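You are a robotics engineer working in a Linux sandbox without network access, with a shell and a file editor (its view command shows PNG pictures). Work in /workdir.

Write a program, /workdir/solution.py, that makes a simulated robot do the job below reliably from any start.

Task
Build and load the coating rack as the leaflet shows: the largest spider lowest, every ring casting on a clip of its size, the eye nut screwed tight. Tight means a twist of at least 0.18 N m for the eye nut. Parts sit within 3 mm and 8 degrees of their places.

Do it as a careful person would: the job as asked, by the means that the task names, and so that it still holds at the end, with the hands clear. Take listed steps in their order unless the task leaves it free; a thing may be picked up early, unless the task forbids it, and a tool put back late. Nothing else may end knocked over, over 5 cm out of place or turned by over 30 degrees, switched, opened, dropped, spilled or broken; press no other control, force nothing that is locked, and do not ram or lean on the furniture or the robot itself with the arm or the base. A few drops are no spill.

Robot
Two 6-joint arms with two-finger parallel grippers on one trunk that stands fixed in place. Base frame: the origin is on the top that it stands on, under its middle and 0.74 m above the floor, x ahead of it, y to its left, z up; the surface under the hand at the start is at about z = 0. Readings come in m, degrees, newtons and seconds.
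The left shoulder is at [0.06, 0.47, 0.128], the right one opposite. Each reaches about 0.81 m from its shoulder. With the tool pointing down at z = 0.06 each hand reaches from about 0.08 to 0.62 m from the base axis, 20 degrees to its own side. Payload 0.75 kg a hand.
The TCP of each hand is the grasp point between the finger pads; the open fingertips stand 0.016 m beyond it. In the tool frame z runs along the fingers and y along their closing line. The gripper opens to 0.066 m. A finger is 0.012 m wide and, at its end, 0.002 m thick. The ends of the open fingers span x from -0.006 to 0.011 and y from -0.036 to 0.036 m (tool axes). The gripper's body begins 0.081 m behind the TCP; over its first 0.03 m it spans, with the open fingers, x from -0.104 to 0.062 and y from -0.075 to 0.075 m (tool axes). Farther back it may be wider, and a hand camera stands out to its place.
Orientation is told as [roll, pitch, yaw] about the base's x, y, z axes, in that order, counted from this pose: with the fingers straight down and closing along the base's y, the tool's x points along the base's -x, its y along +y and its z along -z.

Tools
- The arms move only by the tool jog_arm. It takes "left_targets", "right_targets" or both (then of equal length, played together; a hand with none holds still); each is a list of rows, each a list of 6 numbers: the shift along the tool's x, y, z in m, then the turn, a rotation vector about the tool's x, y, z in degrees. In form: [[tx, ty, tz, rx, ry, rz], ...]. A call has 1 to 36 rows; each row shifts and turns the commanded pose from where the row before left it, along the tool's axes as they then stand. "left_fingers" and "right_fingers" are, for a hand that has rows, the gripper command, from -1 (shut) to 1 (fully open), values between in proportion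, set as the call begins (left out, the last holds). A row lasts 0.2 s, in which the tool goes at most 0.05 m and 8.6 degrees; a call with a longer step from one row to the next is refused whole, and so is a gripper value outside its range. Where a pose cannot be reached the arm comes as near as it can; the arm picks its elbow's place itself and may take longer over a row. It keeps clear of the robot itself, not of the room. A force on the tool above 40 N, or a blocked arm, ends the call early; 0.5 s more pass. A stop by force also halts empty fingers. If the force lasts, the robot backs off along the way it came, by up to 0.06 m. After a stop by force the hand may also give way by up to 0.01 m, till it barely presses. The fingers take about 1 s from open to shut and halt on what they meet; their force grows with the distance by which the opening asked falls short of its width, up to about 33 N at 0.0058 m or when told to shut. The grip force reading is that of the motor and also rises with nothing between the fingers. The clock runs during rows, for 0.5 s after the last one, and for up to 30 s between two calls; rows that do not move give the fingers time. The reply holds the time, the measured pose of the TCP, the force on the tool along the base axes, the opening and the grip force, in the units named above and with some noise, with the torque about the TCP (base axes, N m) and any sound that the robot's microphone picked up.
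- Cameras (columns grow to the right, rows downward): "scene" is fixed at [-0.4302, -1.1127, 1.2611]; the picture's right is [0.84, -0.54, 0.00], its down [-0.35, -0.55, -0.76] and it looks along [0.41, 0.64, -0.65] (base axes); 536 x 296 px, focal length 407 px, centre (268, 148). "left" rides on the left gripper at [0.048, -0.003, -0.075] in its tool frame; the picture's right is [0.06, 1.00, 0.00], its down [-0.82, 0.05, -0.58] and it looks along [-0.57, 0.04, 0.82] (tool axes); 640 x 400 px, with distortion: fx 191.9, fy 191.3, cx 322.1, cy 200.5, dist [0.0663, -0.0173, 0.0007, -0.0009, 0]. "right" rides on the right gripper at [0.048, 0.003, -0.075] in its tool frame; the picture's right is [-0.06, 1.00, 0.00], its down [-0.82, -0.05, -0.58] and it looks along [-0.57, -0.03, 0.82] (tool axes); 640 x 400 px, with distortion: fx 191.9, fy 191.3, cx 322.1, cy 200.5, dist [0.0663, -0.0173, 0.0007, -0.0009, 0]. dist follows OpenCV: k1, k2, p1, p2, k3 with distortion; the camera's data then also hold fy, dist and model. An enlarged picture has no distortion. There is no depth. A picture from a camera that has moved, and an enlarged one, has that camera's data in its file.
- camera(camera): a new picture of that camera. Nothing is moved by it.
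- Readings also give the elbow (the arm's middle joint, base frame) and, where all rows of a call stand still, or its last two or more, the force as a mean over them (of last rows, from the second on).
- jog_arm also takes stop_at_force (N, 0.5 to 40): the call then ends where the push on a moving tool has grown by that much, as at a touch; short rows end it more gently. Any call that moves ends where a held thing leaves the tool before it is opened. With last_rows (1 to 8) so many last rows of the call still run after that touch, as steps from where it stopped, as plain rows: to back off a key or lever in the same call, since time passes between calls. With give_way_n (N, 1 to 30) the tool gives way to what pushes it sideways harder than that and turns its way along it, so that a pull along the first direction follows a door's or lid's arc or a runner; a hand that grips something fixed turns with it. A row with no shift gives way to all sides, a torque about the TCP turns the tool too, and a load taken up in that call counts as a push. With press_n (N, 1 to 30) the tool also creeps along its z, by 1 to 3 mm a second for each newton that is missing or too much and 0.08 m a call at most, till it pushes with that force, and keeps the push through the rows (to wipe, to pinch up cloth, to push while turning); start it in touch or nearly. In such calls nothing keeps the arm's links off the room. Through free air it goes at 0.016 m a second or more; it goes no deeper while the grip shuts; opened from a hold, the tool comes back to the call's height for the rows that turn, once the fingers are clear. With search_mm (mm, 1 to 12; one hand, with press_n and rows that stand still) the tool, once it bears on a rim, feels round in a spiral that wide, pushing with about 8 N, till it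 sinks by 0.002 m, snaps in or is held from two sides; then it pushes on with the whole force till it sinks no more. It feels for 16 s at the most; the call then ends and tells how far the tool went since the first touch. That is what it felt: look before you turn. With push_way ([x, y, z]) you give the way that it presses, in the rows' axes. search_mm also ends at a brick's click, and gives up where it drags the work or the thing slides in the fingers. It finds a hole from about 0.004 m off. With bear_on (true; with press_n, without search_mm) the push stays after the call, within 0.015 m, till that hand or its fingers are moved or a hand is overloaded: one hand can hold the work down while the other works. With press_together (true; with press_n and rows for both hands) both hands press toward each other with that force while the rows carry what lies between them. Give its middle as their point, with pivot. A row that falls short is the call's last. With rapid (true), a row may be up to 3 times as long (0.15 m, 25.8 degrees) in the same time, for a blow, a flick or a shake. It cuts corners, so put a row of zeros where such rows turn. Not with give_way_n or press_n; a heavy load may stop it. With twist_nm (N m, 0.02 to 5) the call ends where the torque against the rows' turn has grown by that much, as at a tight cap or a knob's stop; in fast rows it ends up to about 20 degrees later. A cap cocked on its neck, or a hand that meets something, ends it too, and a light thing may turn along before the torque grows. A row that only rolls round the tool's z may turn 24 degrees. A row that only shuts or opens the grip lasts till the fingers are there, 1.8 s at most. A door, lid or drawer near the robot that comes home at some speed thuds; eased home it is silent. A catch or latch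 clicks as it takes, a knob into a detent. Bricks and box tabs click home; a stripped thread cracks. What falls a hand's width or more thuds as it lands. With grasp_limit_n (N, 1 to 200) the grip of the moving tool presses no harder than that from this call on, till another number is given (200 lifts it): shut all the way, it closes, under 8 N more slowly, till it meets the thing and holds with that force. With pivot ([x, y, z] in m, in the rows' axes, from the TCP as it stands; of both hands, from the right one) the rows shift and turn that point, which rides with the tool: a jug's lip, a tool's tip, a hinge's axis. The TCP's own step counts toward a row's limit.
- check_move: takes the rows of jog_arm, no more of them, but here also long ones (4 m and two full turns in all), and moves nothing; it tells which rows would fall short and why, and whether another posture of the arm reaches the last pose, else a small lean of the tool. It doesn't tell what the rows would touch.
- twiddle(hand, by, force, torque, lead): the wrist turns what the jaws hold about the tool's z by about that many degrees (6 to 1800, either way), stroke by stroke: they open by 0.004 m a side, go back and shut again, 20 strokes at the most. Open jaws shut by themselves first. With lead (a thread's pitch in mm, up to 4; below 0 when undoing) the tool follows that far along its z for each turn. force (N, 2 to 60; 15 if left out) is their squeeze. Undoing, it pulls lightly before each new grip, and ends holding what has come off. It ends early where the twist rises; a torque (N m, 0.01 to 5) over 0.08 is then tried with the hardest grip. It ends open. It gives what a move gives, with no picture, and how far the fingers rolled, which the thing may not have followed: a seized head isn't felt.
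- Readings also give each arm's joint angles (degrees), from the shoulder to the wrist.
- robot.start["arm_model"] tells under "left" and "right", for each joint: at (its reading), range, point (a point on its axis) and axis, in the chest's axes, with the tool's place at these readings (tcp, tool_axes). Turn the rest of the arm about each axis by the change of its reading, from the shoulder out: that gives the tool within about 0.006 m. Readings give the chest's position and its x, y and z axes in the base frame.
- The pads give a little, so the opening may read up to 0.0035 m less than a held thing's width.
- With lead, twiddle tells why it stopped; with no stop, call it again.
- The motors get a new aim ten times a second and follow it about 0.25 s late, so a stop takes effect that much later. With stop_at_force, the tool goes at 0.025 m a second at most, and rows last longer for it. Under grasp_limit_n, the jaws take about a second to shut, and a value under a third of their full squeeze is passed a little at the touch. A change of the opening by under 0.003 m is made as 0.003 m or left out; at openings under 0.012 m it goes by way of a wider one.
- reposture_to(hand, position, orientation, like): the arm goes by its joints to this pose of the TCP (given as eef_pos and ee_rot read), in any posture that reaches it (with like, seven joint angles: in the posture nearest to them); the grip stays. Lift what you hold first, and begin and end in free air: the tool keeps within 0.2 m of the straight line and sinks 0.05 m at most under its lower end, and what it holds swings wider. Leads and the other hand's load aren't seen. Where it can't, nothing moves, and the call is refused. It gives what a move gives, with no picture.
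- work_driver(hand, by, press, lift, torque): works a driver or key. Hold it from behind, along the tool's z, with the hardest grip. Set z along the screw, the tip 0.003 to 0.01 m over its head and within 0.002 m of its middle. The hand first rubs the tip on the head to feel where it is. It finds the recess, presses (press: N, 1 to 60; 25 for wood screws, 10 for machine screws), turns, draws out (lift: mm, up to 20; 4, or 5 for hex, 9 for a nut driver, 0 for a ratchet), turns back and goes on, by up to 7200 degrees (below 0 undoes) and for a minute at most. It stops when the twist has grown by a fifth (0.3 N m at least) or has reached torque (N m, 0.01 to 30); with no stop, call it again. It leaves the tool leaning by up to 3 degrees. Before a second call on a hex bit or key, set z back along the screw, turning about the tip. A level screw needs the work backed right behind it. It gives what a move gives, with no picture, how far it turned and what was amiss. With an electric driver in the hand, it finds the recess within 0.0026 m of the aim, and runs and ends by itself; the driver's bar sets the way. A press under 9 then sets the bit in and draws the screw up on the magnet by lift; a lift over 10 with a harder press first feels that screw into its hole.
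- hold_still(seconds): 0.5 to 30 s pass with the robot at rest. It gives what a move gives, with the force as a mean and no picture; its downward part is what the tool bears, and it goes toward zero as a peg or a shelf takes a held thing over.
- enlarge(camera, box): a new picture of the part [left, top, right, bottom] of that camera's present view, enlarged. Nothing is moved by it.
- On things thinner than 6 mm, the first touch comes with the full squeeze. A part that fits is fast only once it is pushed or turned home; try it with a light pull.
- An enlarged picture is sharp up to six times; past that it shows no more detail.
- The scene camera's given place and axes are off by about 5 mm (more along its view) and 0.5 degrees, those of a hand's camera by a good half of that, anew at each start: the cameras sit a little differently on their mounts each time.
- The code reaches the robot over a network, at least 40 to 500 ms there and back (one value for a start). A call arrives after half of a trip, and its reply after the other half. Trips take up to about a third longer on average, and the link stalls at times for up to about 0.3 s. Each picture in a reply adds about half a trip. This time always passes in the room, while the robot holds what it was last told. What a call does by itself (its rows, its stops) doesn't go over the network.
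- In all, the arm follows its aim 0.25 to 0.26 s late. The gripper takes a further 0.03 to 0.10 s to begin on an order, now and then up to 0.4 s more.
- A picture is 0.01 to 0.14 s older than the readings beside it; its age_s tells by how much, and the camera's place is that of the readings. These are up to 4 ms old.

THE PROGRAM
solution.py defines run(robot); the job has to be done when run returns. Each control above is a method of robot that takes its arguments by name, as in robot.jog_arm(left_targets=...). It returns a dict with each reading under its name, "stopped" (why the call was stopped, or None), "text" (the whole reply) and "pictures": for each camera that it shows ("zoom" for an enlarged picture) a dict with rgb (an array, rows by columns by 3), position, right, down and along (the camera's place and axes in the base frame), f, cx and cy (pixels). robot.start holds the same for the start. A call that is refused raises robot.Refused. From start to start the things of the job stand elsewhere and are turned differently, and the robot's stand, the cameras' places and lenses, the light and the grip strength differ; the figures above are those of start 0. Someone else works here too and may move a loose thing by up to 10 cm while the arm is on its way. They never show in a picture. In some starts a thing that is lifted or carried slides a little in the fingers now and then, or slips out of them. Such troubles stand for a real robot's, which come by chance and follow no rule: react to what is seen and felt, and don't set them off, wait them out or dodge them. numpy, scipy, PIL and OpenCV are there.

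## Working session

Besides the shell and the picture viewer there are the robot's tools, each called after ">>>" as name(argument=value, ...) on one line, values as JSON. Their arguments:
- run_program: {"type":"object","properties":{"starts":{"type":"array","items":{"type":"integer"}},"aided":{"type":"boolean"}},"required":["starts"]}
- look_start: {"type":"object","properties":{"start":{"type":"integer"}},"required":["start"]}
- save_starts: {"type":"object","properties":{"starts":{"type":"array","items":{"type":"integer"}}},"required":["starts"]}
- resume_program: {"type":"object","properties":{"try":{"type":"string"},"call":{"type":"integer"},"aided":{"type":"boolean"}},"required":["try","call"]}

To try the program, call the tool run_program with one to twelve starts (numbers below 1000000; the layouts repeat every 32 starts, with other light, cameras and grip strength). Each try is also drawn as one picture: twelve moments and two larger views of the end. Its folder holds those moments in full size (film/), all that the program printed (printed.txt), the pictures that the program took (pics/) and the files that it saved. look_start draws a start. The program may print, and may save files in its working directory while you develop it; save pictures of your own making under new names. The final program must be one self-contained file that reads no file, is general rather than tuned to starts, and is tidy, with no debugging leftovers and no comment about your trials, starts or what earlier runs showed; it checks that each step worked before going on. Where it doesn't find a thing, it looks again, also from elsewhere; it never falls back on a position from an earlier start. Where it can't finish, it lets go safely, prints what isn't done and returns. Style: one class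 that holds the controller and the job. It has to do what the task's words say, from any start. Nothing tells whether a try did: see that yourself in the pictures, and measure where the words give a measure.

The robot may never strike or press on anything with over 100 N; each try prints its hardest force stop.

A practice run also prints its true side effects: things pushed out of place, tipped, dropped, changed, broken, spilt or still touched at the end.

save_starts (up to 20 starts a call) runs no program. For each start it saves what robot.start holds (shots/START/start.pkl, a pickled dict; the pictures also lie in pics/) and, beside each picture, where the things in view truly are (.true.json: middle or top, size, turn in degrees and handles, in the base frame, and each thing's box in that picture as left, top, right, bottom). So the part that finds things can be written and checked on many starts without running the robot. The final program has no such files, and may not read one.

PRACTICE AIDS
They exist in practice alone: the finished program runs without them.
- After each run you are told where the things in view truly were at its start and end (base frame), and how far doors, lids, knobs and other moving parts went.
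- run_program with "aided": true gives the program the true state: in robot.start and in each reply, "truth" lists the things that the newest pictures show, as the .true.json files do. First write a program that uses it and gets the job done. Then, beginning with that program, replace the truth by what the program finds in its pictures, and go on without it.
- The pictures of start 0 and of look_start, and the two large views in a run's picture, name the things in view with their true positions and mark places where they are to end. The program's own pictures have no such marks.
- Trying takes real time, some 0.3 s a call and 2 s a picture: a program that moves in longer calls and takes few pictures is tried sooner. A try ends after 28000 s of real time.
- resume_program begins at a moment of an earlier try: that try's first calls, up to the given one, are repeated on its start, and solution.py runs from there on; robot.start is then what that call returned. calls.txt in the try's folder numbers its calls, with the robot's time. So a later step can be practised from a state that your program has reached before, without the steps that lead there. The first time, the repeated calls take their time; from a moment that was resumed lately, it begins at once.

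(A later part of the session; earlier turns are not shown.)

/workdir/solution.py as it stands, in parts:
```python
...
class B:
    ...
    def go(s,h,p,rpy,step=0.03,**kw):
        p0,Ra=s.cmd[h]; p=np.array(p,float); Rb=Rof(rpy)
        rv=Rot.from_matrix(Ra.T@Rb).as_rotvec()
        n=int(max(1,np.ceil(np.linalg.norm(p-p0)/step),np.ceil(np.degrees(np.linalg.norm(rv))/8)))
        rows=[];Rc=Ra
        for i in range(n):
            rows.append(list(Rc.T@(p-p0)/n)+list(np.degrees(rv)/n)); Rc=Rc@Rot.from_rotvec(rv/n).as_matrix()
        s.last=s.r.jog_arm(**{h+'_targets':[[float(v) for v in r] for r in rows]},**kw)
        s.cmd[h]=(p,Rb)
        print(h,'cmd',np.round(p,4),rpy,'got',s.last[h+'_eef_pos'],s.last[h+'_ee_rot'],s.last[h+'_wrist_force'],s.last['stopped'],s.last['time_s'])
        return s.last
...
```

View /workdir/view/a.png

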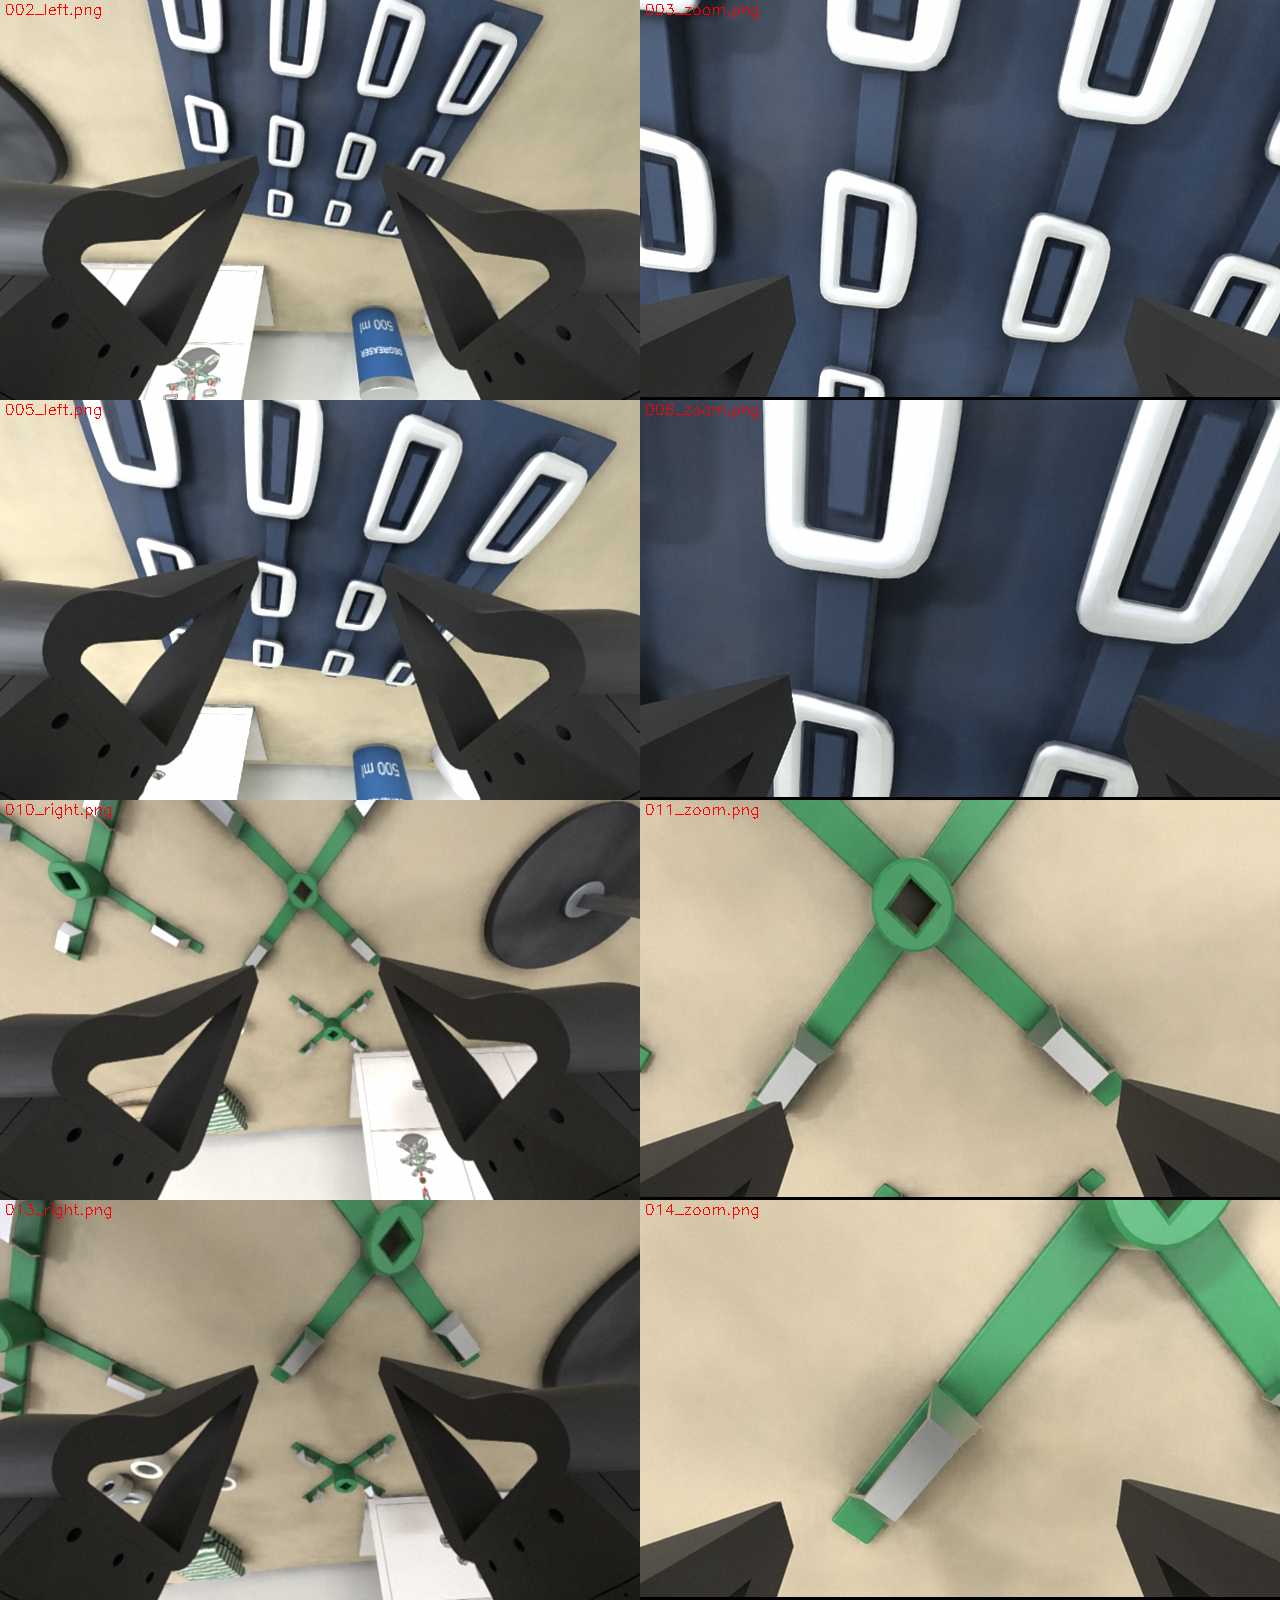

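View /workdir/view/b.png

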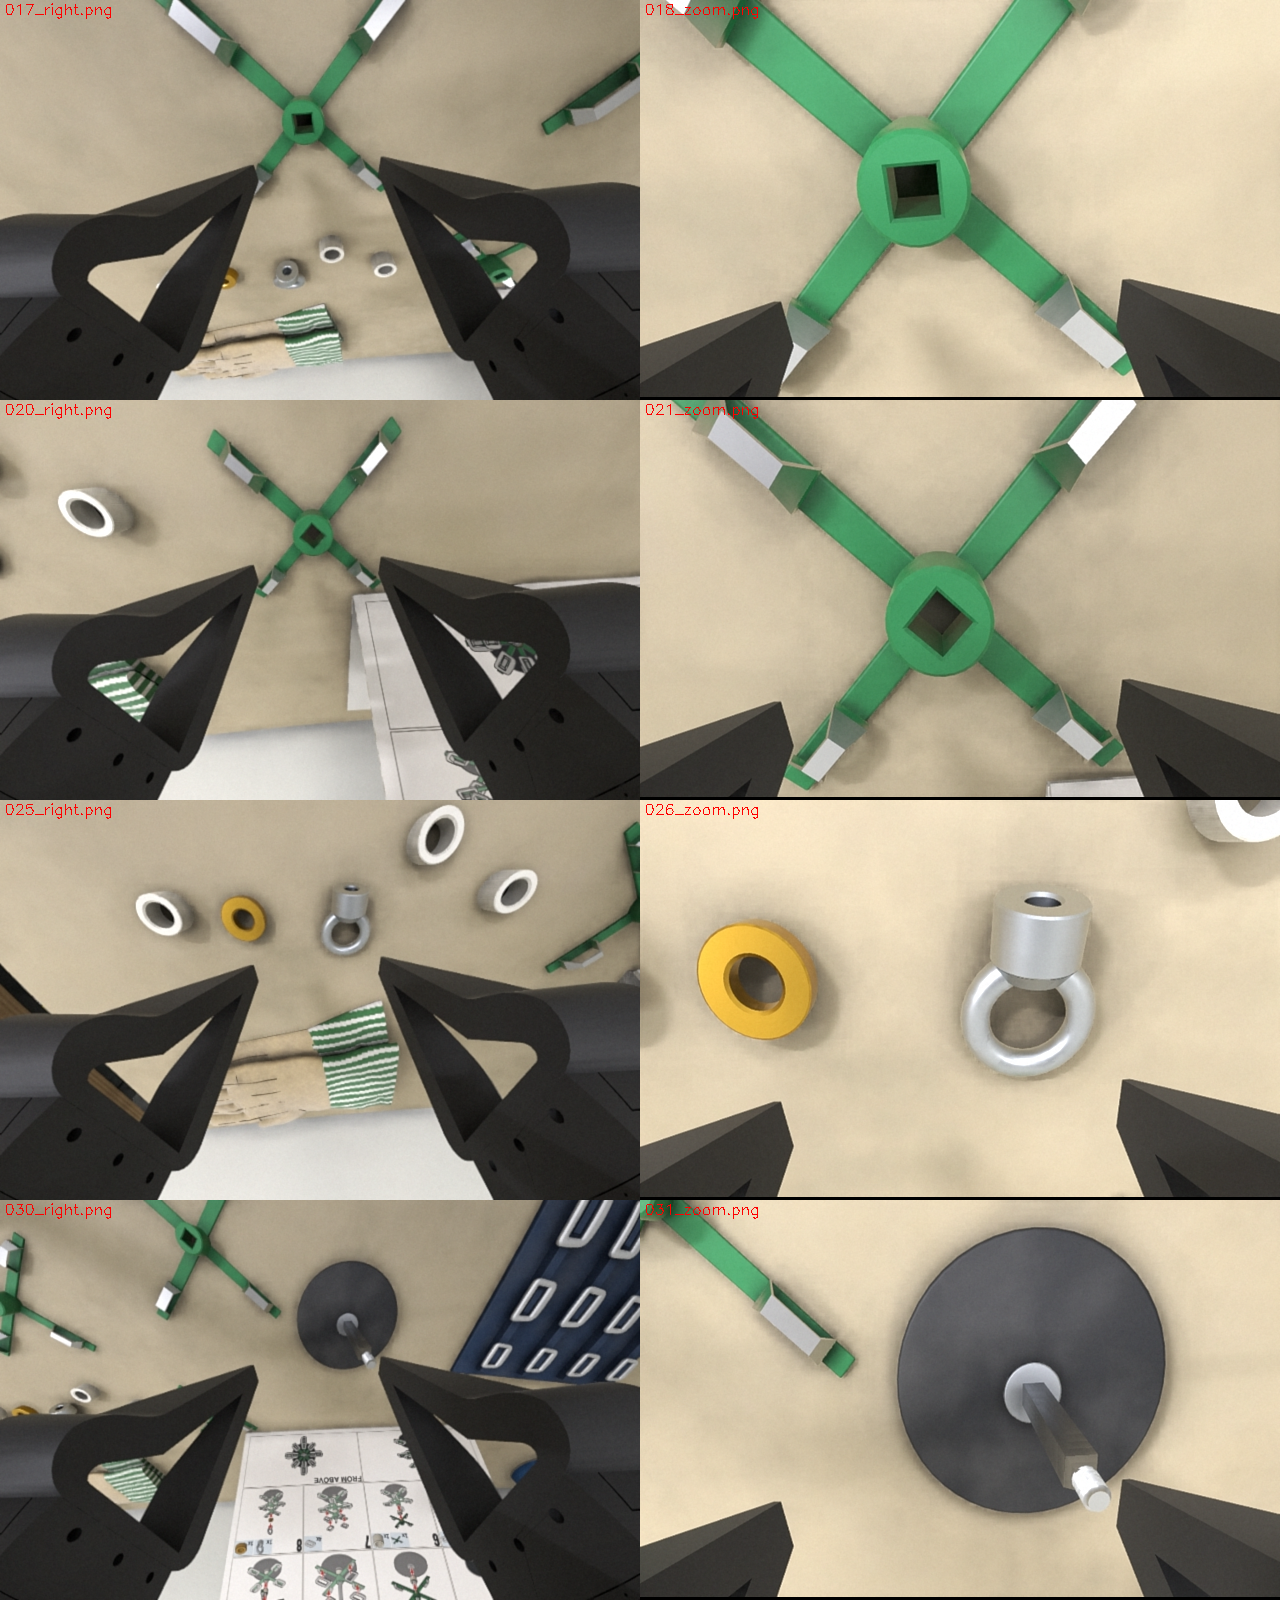

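View /workdir/view/c.png

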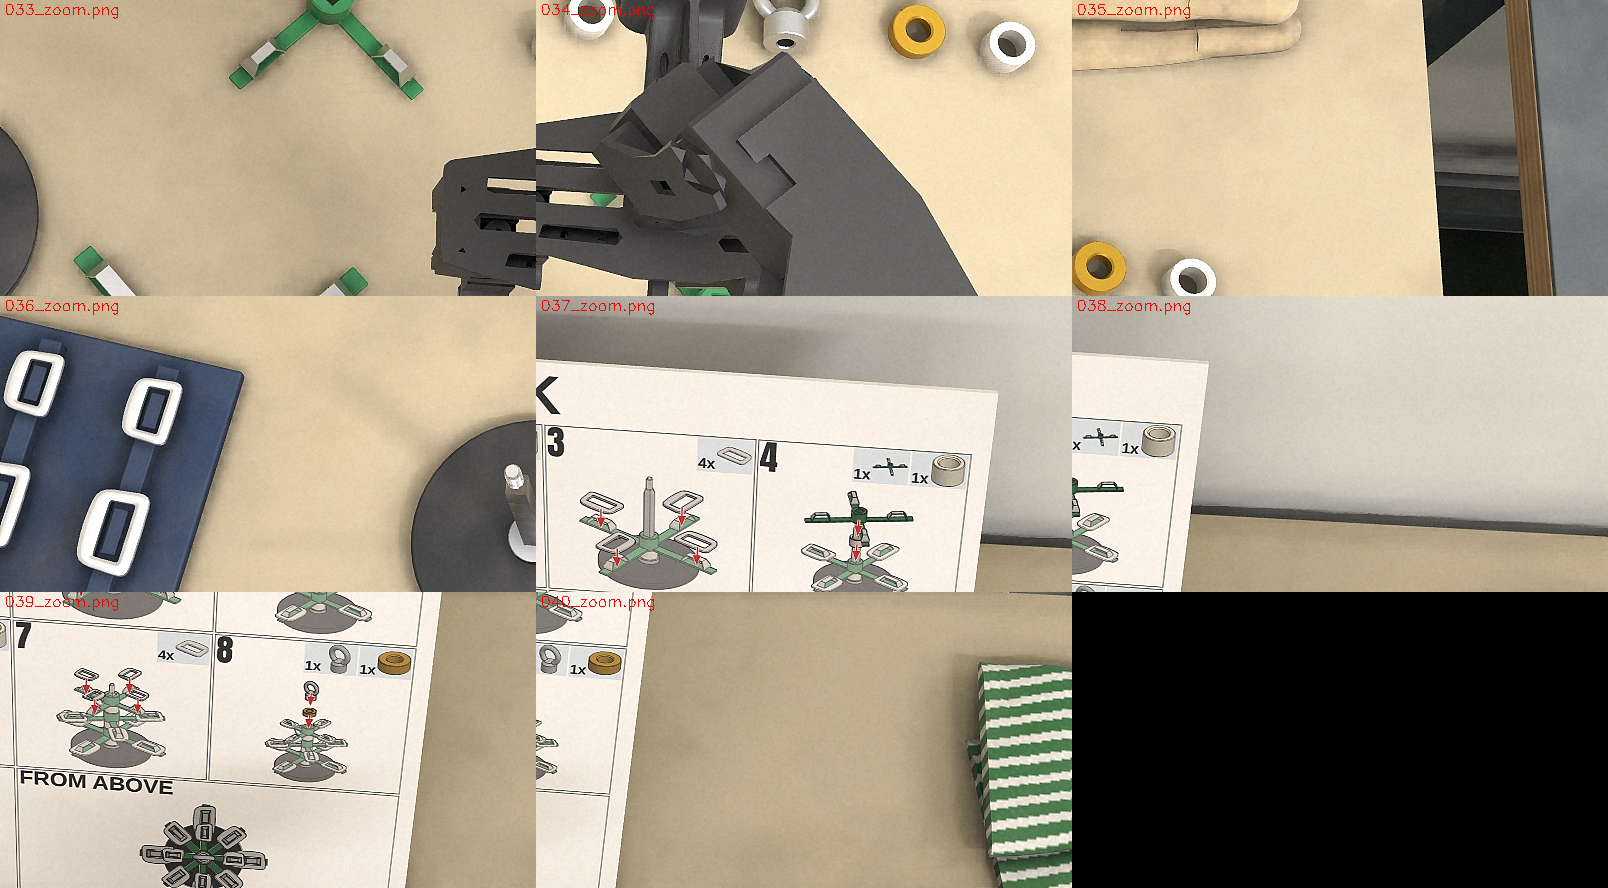

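```bash
cd /workdir; cat > dev/zero.py <<'E'
import pickle, numpy as np
from scipy.spatial.transform import Rotation as Rot
np.set_printoptions(precision=4,suppress=True,linewidth=150)
for s in (0,1,2,7):
  d=pickle.load(open(f'shots/{s}/start.pkl','rb'))
  for h in ('left','right'):
    m=d['arm_model'][h]
    P=np.array(m['point']);A=np.array(m['axis']);t=np.array(m['tcp']);R=np.array(m['tool_axes']).T
    for i in range(7):
        if i==2: continue
        Q=Rot.from_rotvec(A[i]/np.linalg.norm(A[i])*np.radians(-m['at'][i])).as_matrix()
        P[i+1:]=(P[i+1:]-P[i])@Q.T+P[i];A[i+1:]=A[i+1:]@Q.T;t=Q@(t-P[i])+P[i];R=Q@R
    print(s,h,P[[3,4,5,6]].ravel(),t)
    if s==0: print(A,R)
    p=d['pictures'][h]
    Rt=Rot.from_euler('xyz',d[h+'_ee_rot'],degrees=True).as_matrix()@np.diag([-1,1,-1.])
    print('   cam',Rt.T@(p['position']-d[h+'_eef_pos']),Rt.T@p['right'],Rt.T@p['down'],Rt.T@p['along'],p['f'],p['fy'],p['cx'],p['cy'],p['dist'])
E
python3 dev/zero.py
```

```text
0 left [0.1195 0.47   0.3    0.1195 0.47   0.5001 0.1195 0.47   0.6001 0.1196 0.47   0.7048] [0.1195 0.47   0.7998]
[[ 0.  0. -1.]
 [-0.  1.  0.]
 [ 0.  0.  0.]
 [-0.  1.  0.]
 [ 0.  0. -1.]
 [ 0.  1. -0.]
 [-0.  0. -1.]] [[ 1.      0.0008 -0.0008]
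 [-0.0008  1.     -0.    ]
 [ 0.0008 -0.      1.    ]]
   cam [ 0.0475 -0.0037 -0.0759] [ 0.0609  0.9982 -0.001 ] [-0.8166  0.0492 -0.5752] [-0.5741  0.0358  0.8181] 191.9 191.3 322.1 200.5 [ 0.0663 -0.0173  0.0007 -0.0009  0.    ]
0 right [ 0.1196 -0.47    0.3     0.1196 -0.47    0.5     0.1195 -0.47    0.6001  0.1195 -0.47    0.7049] [ 0.1194 -0.4699  0.7999]
[[ 0.      0.      1.    ]
 [ 0.      1.      0.    ]
 [ 0.      0.      0.    ]
 [ 0.      1.      0.    ]
 [-0.     -0.      1.    ]
 [ 0.      1.     -0.    ]
 [-0.0001  0.      1.    ]] [[ 1.     -0.0008 -0.0009]
 [ 0.0008  1.      0.    ]
 [ 0.0008 -0.0001  1.    ]]
   cam [ 0.0479  0.0035 -0.0753] [-0.0586  0.9983 -0.0008] [-0.8166 -0.0484 -0.5751] [-0.5742 -0.0331  0.818 ] 191.9 191.3 322.1 200.5 [ 0.0663 -0.0173  0.0007 -0.0009  0.    ]
1 left [0.1196 0.47   0.3    0.1196 0.47   0.5    0.1196 0.47   0.6    0.1196 0.47   0.7047] [0.1195 0.4699 0.7997]
   cam [ 0.0468 -0.0028 -0.0758] [ 0.0607  0.9982 -0.0002] [-0.8169  0.0496 -0.5746] [-0.5735  0.035   0.8185] 191.9 191.3 322.1 200.5 [ 0.0663 -0.0173  0.0007 -0.0009  0.    ]
1 right [ 0.1196 -0.47    0.3     0.1196 -0.4701  0.5     0.1197 -0.47    0.6     0.1197 -0.47    0.7047] [ 0.1196 -0.47    0.7997]
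   cam [ 0.0487  0.0031 -0.0748] [-0.0589  0.9982 -0.0007] [-0.8166 -0.0485 -0.5753] [-0.5742 -0.0334  0.818 ] 191.9 191.3 322.1 200.5 [ 0.0663 -0.0173  0.0007 -0.0009  0.    ]
2 left [0.1195 0.47   0.3001 0.1195 0.47   0.5001 0.1195 0.47   0.6001 0.1195 0.47   0.7048] [0.1195 0.47   0.7998]
   cam [ 0.0482 -0.0022 -0.076 ] [0.0613 0.9981 0.0001] [-0.8162  0.0503 -0.5757] [-0.5746  0.0351  0.8176] 191.9 191.3 322.1 200.5 [ 0.0663 -0.0173  0.0007 -0.0009  0.    ]
2 right [ 0.1196 -0.47    0.3     0.1195 -0.47    0.5     0.1195 -0.47    0.6     0.1195 -0.47    0.7047] [ 0.1194 -0.47    0.7997]
   cam [ 0.0465  0.0025 -0.0742] [-0.0579  0.9984 -0.0002] [-0.8162 -0.0475 -0.5757] [-0.5749 -0.0333  0.8175] 191.9 191.3 322.1 200.5 [ 0.0663 -0.0173  0.0007 -0.0009  0.    ]
7 left [0.1195 0.47   0.3    0.1195 0.47   0.5    0.1195 0.47   0.6    0.1195 0.47   0.7047] [0.1194 0.47   0.7997]
   cam [ 0.0478 -0.003  -0.0752] [0.0577 0.9983 0.0008] [-0.8175  0.0478 -0.574 ] [-0.5731  0.0325  0.8188] 191.9 191.3 322.1 200.5 [ 0.0663 -0.0173  0.0007 -0.0009  0.    ]
7 right [ 0.1196 -0.47    0.3     0.1196 -0.47    0.5     0.1196 -0.47    0.6     0.1196 -0.47    0.7047] [ 0.1196 -0.4699  0.7997]
   cam [ 0.0478  0.0034 -0.0752] [-0.0607  0.9981  0.0001] [-0.8165 -0.0496 -0.5751] [-0.5741 -0.035   0.8181] 191.9 191.3 322.1 200.5 [ 0.0663 -0.0173  0.0007 -0.0009  0.    ]
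```

```bash
cd /workdir; cat > dev/fing.py <<'E'
import pickle, numpy as np, cv2
from scipy.spatial.transform import Rotation as Rot
np.set_printoptions(precision=4,suppress=True,linewidth=150)
for h in ('left','right'):
  tiles=[];PP=[];RR=[]
  for s in range(32):
    d=pickle.load(open(f'shots/{s}/start.pkl','rb'))
    p=d['pictures'][h]
    Rt=Rot.from_euler('xyz',d[h+'_ee_rot'],degrees=True).as_matrix()@np.diag([-1,1,-1.])
    pos=Rt.T@(p['position']-d[h+'_eef_pos']); PP.append(pos); RR.append(Rt.T@np.array([p['right'],p['down'],p['along']]).T)
    t=cv2.resize(p['rgb'][140:200,230:410,::-1],None,fx=2,fy=2,interpolation=cv2.INTER_CUBIC)
    cv2.line(t,(0,40),(360,40),(0,0,255));cv2.line(t,(56,0),(56,120),(0,0,255));cv2.line(t,(310,0),(310,120),(0,0,255))
    cv2.putText(t,f'{s} {pos[0]*1e3:.1f} {pos[1]*1e3:.1f} {pos[2]*1e3:.1f}',(80,110),0,0.5,(0,0,255),1)
    tiles.append(t)
  print(h,np.mean(PP,0),np.std(PP,0)); M=Rot.from_matrix(RR).mean(); print(M.as_matrix().T, np.degrees((M.inv()*Rot.from_matrix(RR)).as_rotvec()).std(0))
  cv2.imwrite(f'view/{h}.png',np.vstack([np.hstack(tiles[i:i+4]) for i in range(0,32,4)]))
E
python3 dev/fing.py
```

```text
left [ 0.0476 -0.0027 -0.0757] [0.0005 0.0005 0.0002]
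[[ 0.0598  0.9982  0.0001]
 [-0.8169  0.049  -0.5747]
 [-0.5737  0.0343  0.8184]] [0.0585 0.065  0.0561]
right [ 0.0475  0.0029 -0.075 ] [0.0006 0.0005 0.0002]
[[-0.0596  0.9982 -0.0001]
 [-0.8168 -0.0488 -0.5749]
 [-0.5739 -0.0342  0.8182]] [0.0562 0.0471 0.0587]
```

View /workdir/view/right.png

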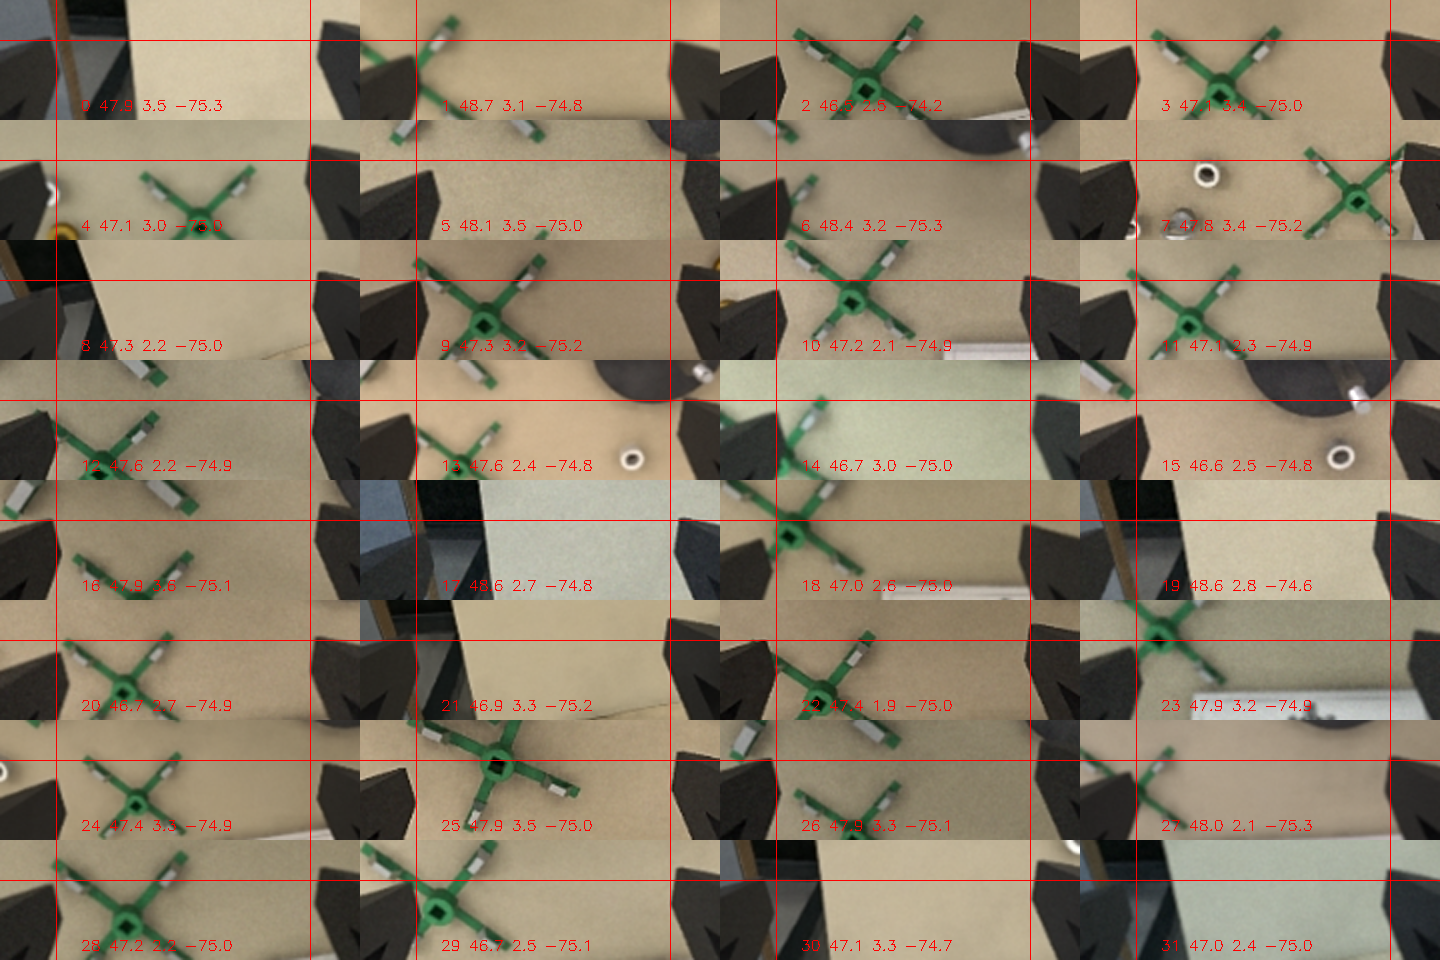

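```bash
cd /workdir; cat > dev/base.py <<'E'
import numpy as np, cv2, pickle
from scipy.spatial.transform import Rotation as Rot
R0=np.diag([-1.,1.,-1.])
def Rof(rpy): return Rot.from_euler('xyz',rpy,degrees=True).as_matrix()@R0
def rot(ax,deg):
    v=np.zeros(3); v['xyz'.index(ax)]=np.radians(deg); return Rot.from_rotvec(v).as_matrix()
def tool(yaw,pitch=0,roll=0): return rot('z',yaw)@rot('y',-pitch)@rot('x',roll)@R0
class B:
    def __init__(s,robot):
        s.r=robot; s.last=robot.start
        s.cmd={h:s.pose(h) for h in ('left','right')}
        s.log=[]
    def pose(s,h): return np.array(s.last[h+'_eef_pos']),Rof(s.last[h+'_ee_rot'])
    def go(s,h,p,Rb,step=0.03,hold=0,say=True,**kw):
        p0,Ra=s.cmd[h]; p=np.array(p,float)
        if np.shape(Rb)==(3,): Rb=Rof(Rb)
        rv=Rot.from_matrix(Ra.T@Rb).as_rotvec()
        n=int(max(1,np.ceil(np.linalg.norm(p-p0)/step),np.ceil(np.degrees(np.linalg.norm(rv))/8)))
        rows=[];Rc=Ra
        for i in range(n):
            rows.append(list(Rc.T@(p-p0)/n)+list(np.degrees(rv)/n)); Rc=Rc@Rot.from_rotvec(rv/n).as_matrix()
        rows+=[[0]*6]*hold
        s.last=s.r.jog_arm(**{h+'_targets':[[float(v) for v in r] for r in rows]},**kw)
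        s.cmd[h]=(p,Rb)
        s.log.append(dict(kind='move',h=h,cmd=(p,Rb),r={k:v for k,v in s.last.items() if k!='pictures'}))
        if say: print(h,'cmd',np.round(p,4),'got',s.last[h+'_eef_pos'],s.last[h+'_ee_rot'],s.last[h+'_wrist_force'],s.last[h+'_gripper_width'],s.last['stopped'],s.last['time_s'])
        return s.last
    def grip(s,h,v,n=1,**kw):
        return s.go(h,*s.cmd[h],hold=n-1,**{h+'_fingers':v},**kw)
    def shot(s,h,box=None,tag=''):
        r=s.r.camera(camera=h) if box is None else s.r.enlarge(camera=h,box=box)
        p=list(r['pictures'].values())[0]
        s.log.append(dict(kind='pic',h=h,tag=tag,box=box,pic=p,truth=r.get('truth'),r={k:v for k,v in s.last.items() if k!='pictures'}))
        return p
    def save(s): pickle.dump(s.log,open('log.pkl','wb'))
E
cat dev/base.py > solution.py; cat >> solution.py <<'E'
def run(robot):
    b=B(robot)
    rng=np.random.default_rng(0)
    T=robot.start['truth']
    c=np.mean([t['centre'] for t in T if t['name']=='medium ring casting'],0)
    b.go('right',b.cmd['right'][0]+[0,0,0.05],[0,0,0])
    b.go('right',[0.3,-0.4,0.25],[0,0,0])
    az=np.degrees(np.arctan2(c[1]-0.47,c[0]-0.06))
    for i in range(36):
        yaw=az+(rng.uniform(-100,100) if i>5 else 0); pitch=rng.uniform(-35,5) if i>2 else 0; roll=rng.uniform(-15,15) if i>5 else 0
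        R=tool(yaw,pitch,roll)
        d=R@np.array([-0.25,0,0.97])
        p=c-d*rng.uniform(0.10,0.17)+np.r_[rng.uniform(-0.03,0.03,2),0]
        b.go('left',p,R,hold=2); b.shot('left',tag='tray')
    b.go('left',[0.2,0.2,0.2],[0,0,0])
    for h,p in (('left',[0.17,0.2,0.14]),('right',[0.2,-0.62,0.12])):
        b.go(h,p,[0,0,0])
        for v in (1,0.5,0,-0.5,-1,1):
            b.grip(h,v,n=3); b.shot(h,tag='fing'); b.shot(h,box=[220,120,420,245],tag='fing')
    b.save()
E
```

```text
(no output)
```

>>> run_program(starts=[11,1], aided=true)

```text
start 11: the program ran to its end; ended at 136 s after 113 calls; force stops 0; side effects: none; picture: runs/006_start11/film.png
truly, at the start (base frame, m): spacer middle [0.427, -0.327, 0.008], turned -91.0 degrees; large spider middle [0.285, -0.225, 0.01], turned -45.0 degrees; large ring casting middle [0.255, 0.439, 0.023], turned -10.0 degrees; large ring casting middle [0.243, 0.374, 0.023], turned -10.0 degrees; large ring casting middle [0.232, 0.309, 0.023], turned -10.0 degrees; large ring casting middle [0.221, 0.244, 0.023], turned -10.0 degrees; spacer middle [0.395, -0.383, 0.008], turned -90.0 degrees; medium spider middle [0.27, -0.395, 0.01], turned -45.0 degrees; medium ring casting middle [0.332, 0.426, 0.023], turned -10.0 degrees; medium ring casting middle [0.32, 0.361, 0.023], turned -10.0 degrees; medium ring casting middle [0.309, 0.296, 0.023], turned -10.0 degrees; medium ring casting middle [0.298, 0.231, 0.023], turned -10.0 degrees; spacer middle [0.422, -0.55, 0.008], turned 75.0 degrees; small spider middle [0.445, -0.205, 0.01], turned -45.0 degrees; small ring casting middle [0.399, 0.414, 0.023], turned -10.0 degrees; small ring casting middle [0.387, 0.349, 0.023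], turned -10.0 degrees
truly, at the end (base frame, m): spacer middle [0.427, -0.327, 0.008], turned -91.0 degrees; large spider middle [0.285, -0.225, 0.01], turned -45.0 degrees; large ring casting middle [0.255, 0.439, 0.023], turned -10.0 degrees; large ring casting middle [0.243, 0.374, 0.023], turned -10.0 degrees; large ring casting middle [0.232, 0.309, 0.023], turned -10.0 degrees; large ring casting middle [0.221, 0.244, 0.023], turned -10.0 degrees; spacer middle [0.395, -0.383, 0.008], turned -90.0 degrees; medium spider middle [0.27, -0.395, 0.01], turned -45.0 degrees; medium ring casting middle [0.332, 0.426, 0.023], turned -10.0 degrees; medium ring casting middle [0.32, 0.361, 0.023], turned -10.0 degrees; medium ring casting middle [0.309, 0.296, 0.023], turned -10.0 degrees; medium ring casting middle [0.298, 0.231, 0.023], turned -10.0 degrees; spacer middle [0.422, -0.55, 0.008], turned 75.0 degrees; small spider middle [0.445, -0.205, 0.01], turned -45.0 degrees; small ring casting middle [0.399, 0.414, 0.023], turned -10.0 degrees; small ring casting middle [0.387, 0.349, 0.023], turned -10.0 degrees
 0.3321, 0.1802] [5.9, 25.3, 1.6] [0.8, -0.1, -1.9] 0.0659 None 86.5
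left cmd [0.3419 0.3318 0.1568] got [0.3418, 0.3308, 0.1559] [-2.3, 19.4, -116.7] [1.5, -0.9, 1.2] 0.0659 None 90.8
left cmd [0.2982 0.2835 0.18  ] got [0.2977, 0.2841, 0.1815] [10.9, 23.7, -67.3] [-0.4, 1.5, -0.7] 0.0659 None 93.2
left cmd [0.3165 0.3676 0.1813] got [0.3163, 0.3664, 0.1799] [-9.1, 23.0, 69.8] [2.1, -0.1, 1.1] 0.0659 None 98.2
left cmd [0.2966 0.2573 0.1756] got [0.2951, 0.2576, 0.1764] [7.2, -1.6, 62.7] [-1.4, 1.9, -1.3] 0.0659 None 100.2
left cmd [0.3195 0.352  0.1478] got [0.3205, 0.3497, 0.1485] [-10.5, 6.7, 5.1] [1.4, -1.1, -0.1] 0.0659 None 103.1
left cmd [0.3191 0.3487 0.1565] got [0.318, 0.3478, 0.1568] [0.0, 27.1, -13.3] [-0.9, 0.7, -0.2] 0.0659 None 105.1
left cmd [0.3699 0.2805 0.1799] got [0.3674, 0.28, 0.1815] [7.2, 34.8, -15.0] [-2.7, 2.1, -0.5] 0.0659 None 107.1
left cmd [0.2 0.2 0.2] got [0.2006, 0.199, 0.1989] [0.1, 0.5, 0.0] [0.5, -1.8, 0.0] 0.0659 None 109.4
left cmd [0.17 0.2  0.14] got [0.1714, 0.1982, 0.1426] [-0.3, 0.1, 0.1] [1.8, -1.2, -0.2] 0.0659 None 110.6
left cmd [0.17 0.2  0.14] got [0.1708, 0.1984, 0.1421] [-0.3, 0.0, 0.2] [0.9, -1.2, 0.6] 0.0659 None 111.8
left cmd [0.17 0.2  0.14] got [0.1707, 0.1985, 0.1419] [-0.2, -0.1, 0.2] [-0.3, -0.2, 0.9] 0.05 None 113.7
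left cmd [0.17 0.2  0.14] got [0.1709, 0.1986, 0.1404] [-0.3, -0.2, 0.3] [1.6, -0.7, 0.5] 0.0329 None 115.5
left cmd [0.17 0.2  0.14] got [0.1707, 0.1992, 0.1404] [0.0, -0.3, 0.3] [0.4, 0.0, -1.4] 0.0159 None 117.4
left cmd [0.17 0.2  0.14] got [0.17, 0.199, 0.1404] [-0.1, -0.1, 0.4] [0.2, -0.5, 0.3] 0.0 None 119.2
left cmd [0.17 0.2  0.14] got [0.1703, 0.1992, 0.1404] [-0.1, -0.2, 0.2] [0.2, 0.0, -0.7] 0.0659 None 121.6
right cmd [ 0.2  -0.62  0.12] got [0.2008, -0.6174, 0.119] [0.9, -0.4, 0.1] [-0.1, 0.2, 0.6] 0.0659 None 124.7
right cmd [ 0.2  -0.62  0.12] got [0.2008, -0.6177, 0.1184] [0.9, -0.4, 0.1] [0.3, 0.7, 1.4] 0.0659 None 126.0
right cmd [ 0.2  -0.62  0.12] got [0.2013, -0.6176, 0.1177] [1.1, -0.5, 0.2] [0.3, -0.6, 1.2] 0.05 None 127.8
right cmd [ 0.2  -0.62  0.12] got [0.201, -0.6176, 0.1174] [1.0, -0.3, 0.1] [-0.8, -0.6, 0.7] 0.0329 None 129.6
right cmd [ 0.2  -0.62  0.12] got [0.2011, -0.6173, 0.1172] [1.2, -0.5, 0.2] [0.2, -0.4, 1.0] 0.017 None 131.5
right cmd [ 0.2  -0.62  0.12] got [0.2005, -0.6173, 0.117] [1.1, -0.3, 0.2] [-1.0, -0.4, 0.5] 0.0 None 133.3
right cmd [ 0.2  -0.62  0.12] got [0.2006, -0.6169, 0.1168] [1.2, -0.4, 0.2] [0.4, -0.7, -0.3] 0.0656 None 135.8

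start 1: the program ran to its end; ended at 172 s after 113 calls; force stops 0; side effects: none; picture: runs/006_start1/film.png
truly, at the start (base frame, m): spacer middle [0.601, -0.206, 0.008], turned -52.0 degrees; large spider middle [0.285, -0.175, 0.01], turned -45.0 degrees; large ring casting middle [0.21, 0.464, 0.023], turned 5.0 degrees; large ring casting middle [0.215, 0.398, 0.023], turned 5.0 degrees; large ring casting middle [0.221, 0.332, 0.023], turned 5.0 degrees; large ring casting middle [0.227, 0.266, 0.023], turned 5.0 degrees; spacer middle [0.426, -0.416, 0.008], turned 50.0 degrees; medium spider middle [0.267, -0.35, 0.01], turned -48.0 degrees; medium ring casting middle [0.287, 0.47, 0.023], turned 5.0 degrees; medium ring casting middle [0.293, 0.405, 0.023], turned 5.0 degrees; medium ring casting middle [0.299, 0.339, 0.023], turned 5.0 degrees; medium ring casting middle [0.305, 0.273, 0.023], turned 5.0 degrees; spacer middle [0.49, -0.434, 0.008], turned 146.0 degrees; small spider middle [0.445, -0.155, 0.01], turned -45.0 degrees; small ring casting middle [0.355, 0.476, 0.023], turned 5.0 degrees; small ring casting middle [0.361, 0.41, 0.023], turned 5.0 degrees
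truly, at the end (base frame, m): spacer middle [0.601, -0.206, 0.008], turned -52.0 degrees; large spider middle [0.285, -0.175, 0.01], turned -45.0 degrees; large ring casting middle [0.21, 0.464, 0.023], turned 5.0 degrees; large ring casting middle [0.215, 0.398, 0.023], turned 5.0 degrees; large ring casting middle [0.221, 0.332, 0.023], turned 5.0 degrees; large ring casting middle [0.227, 0.266, 0.023], turned 5.0 degrees; spacer middle [0.426, -0.416, 0.008], turned 50.0 degrees; medium spider middle [0.267, -0.35, 0.01], turned -48.0 degrees; medium ring casting middle [0.287, 0.47, 0.023], turned 5.0 degrees; medium ring casting middle [0.293, 0.405, 0.023], turned 5.0 degrees; medium ring casting middle [0.299, 0.339, 0.023], turned 5.0 degrees; medium ring casting middle [0.305, 0.273, 0.023], turned 5.0 degrees; spacer middle [0.49, -0.434, 0.008], turned 146.0 degrees; small spider middle [0.445, -0.155, 0.01], turned -45.0 degrees; small ring casting middle [0.355, 0.476, 0.023], turned 5.0 degrees; small ring casting middle [0.361, 0.41, 0.023], turned 5.0 degrees
.3791, 0.1808] [6.2, 25.1, 8.3] [-0.6, 0.1, -1.1] 0.0661 None 105.1
left cmd [0.3247 0.375  0.1568] got [0.3251, 0.3738, 0.1552] [-2.2, 19.4, -110.1] [2.0, -1.2, 0.9] 0.0661 None 109.9
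left cmd [0.2836 0.325  0.18  ] got [0.2828, 0.3275, 0.1798] [11.1, 24.4, -60.7] [-0.8, 2.4, -1.7] 0.0661 None 113.0
left cmd [0.2946 0.4088 0.1813] got [0.2952, 0.4078, 0.1809] [-9.2, 23.0, 76.5] [2.4, 0.1, 0.4] 0.0661 None 118.6
left cmd [0.2834 0.3005 0.1756] got [0.2816, 0.3011, 0.1748] [7.8, -1.9, 69.5] [-2.1, 2.0, -1.3] 0.0661 None 121.2
left cmd [0.2986 0.3929 0.1478] got [0.2997, 0.3908, 0.1492] [-10.2, 6.4, 11.5] [1.6, -0.7, 0.4] 0.0661 None 124.7
left cmd [0.3012 0.3952 0.1565] got [0.2992, 0.3939, 0.1557] [0.1, 27.4, -7.0] [-2.3, 0.1, 0.3] 0.0661 None 127.3
left cmd [0.355  0.3296 0.1799] got [0.3535, 0.3291, 0.1794] [7.7, 35.1, -8.6] [-2.4, 0.0, -1.0] 0.0661 None 129.8
left cmd [0.2 0.2 0.2] got [0.2012, 0.1983, 0.1996] [0.2, 0.3, 0.1] [-0.1, -2.5, -0.3] 0.0661 None 132.7
left cmd [0.17 0.2  0.14] got [0.1723, 0.1986, 0.141] [0.0, -0.1, 0.2] [0.0, -2.3, 0.2] 0.0661 None 134.2
left cmd [0.17 0.2  0.14] got [0.1722, 0.1988, 0.1406] [0.0, -0.1, 0.2] [0.0, -1.5, 0.7] 0.0661 None 135.6
left cmd [0.17 0.2  0.14] got [0.172, 0.199, 0.1405] [0.1, -0.2, 0.3] [0.0, -0.2, -1.8] 0.0499 None 138.7
left cmd [0.17 0.2  0.14] got [0.1723, 0.1989, 0.1404] [0.1, -0.3, 0.3] [0.4, 1.1, 0.1] 0.0331 None 141.4
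left cmd [0.17 0.2  0.14] got [0.1725, 0.1991, 0.1404] [0.1, -0.2, 0.2] [-1.2, -0.7, 0.4] 0.0159 None 144.2
left cmd [0.17 0.2  0.14] got [0.1726, 0.1989, 0.1403] [0.0, -0.2, 0.2] [1.2, -0.3, 0.7] 0.0 None 147.2
left cmd [0.17 0.2  0.14] got [0.1717, 0.1995, 0.1402] [0.3, -0.2, 0.2] [-0.9, 1.2, -0.6] 0.0655 None 150.7
right cmd [ 0.2  -0.62  0.12] got [0.2004, -0.6182, 0.107] [1.1, -0.4, 0.2] [0.6, 0.0, 0.2] 0.0661 None 154.7
right cmd [ 0.2  -0.62  0.12] got [0.2001, -0.6188, 0.1061] [1.2, -0.3, 0.3] [0.6, 0.3, 1.0] 0.0661 None 156.2
right cmd [ 0.2  -0.62  0.12] got [0.2001, -0.6185, 0.1053] [1.2, -0.3, 0.3] [0.5, -0.6, 0.9] 0.0499 None 159.0
right cmd [ 0.2  -0.62  0.12] got [0.2001, -0.6182, 0.1046] [1.4, -0.4, 0.3] [-0.3, 0.4, 0.0] 0.0331 None 162.2
right cmd [ 0.2  -0.62  0.12] got [0.2001, -0.6182, 0.1045] [1.4, -0.4, 0.2] [1.4, 0.2, 0.5] 0.0171 None 165.0
right cmd [ 0.2  -0.62  0.12] got [0.2, -0.6181, 0.1044] [1.5, -0.4, 0.2] [0.6, -1.0, -0.4] 0.0 None 167.8
right cmd [ 0.2  -0.62  0.12] got [0.1999, -0.6181, 0.1044] [1.5, -0.4, 0.2] [1.0, -0.4, 0.9] 0.0661 None 171.2
```

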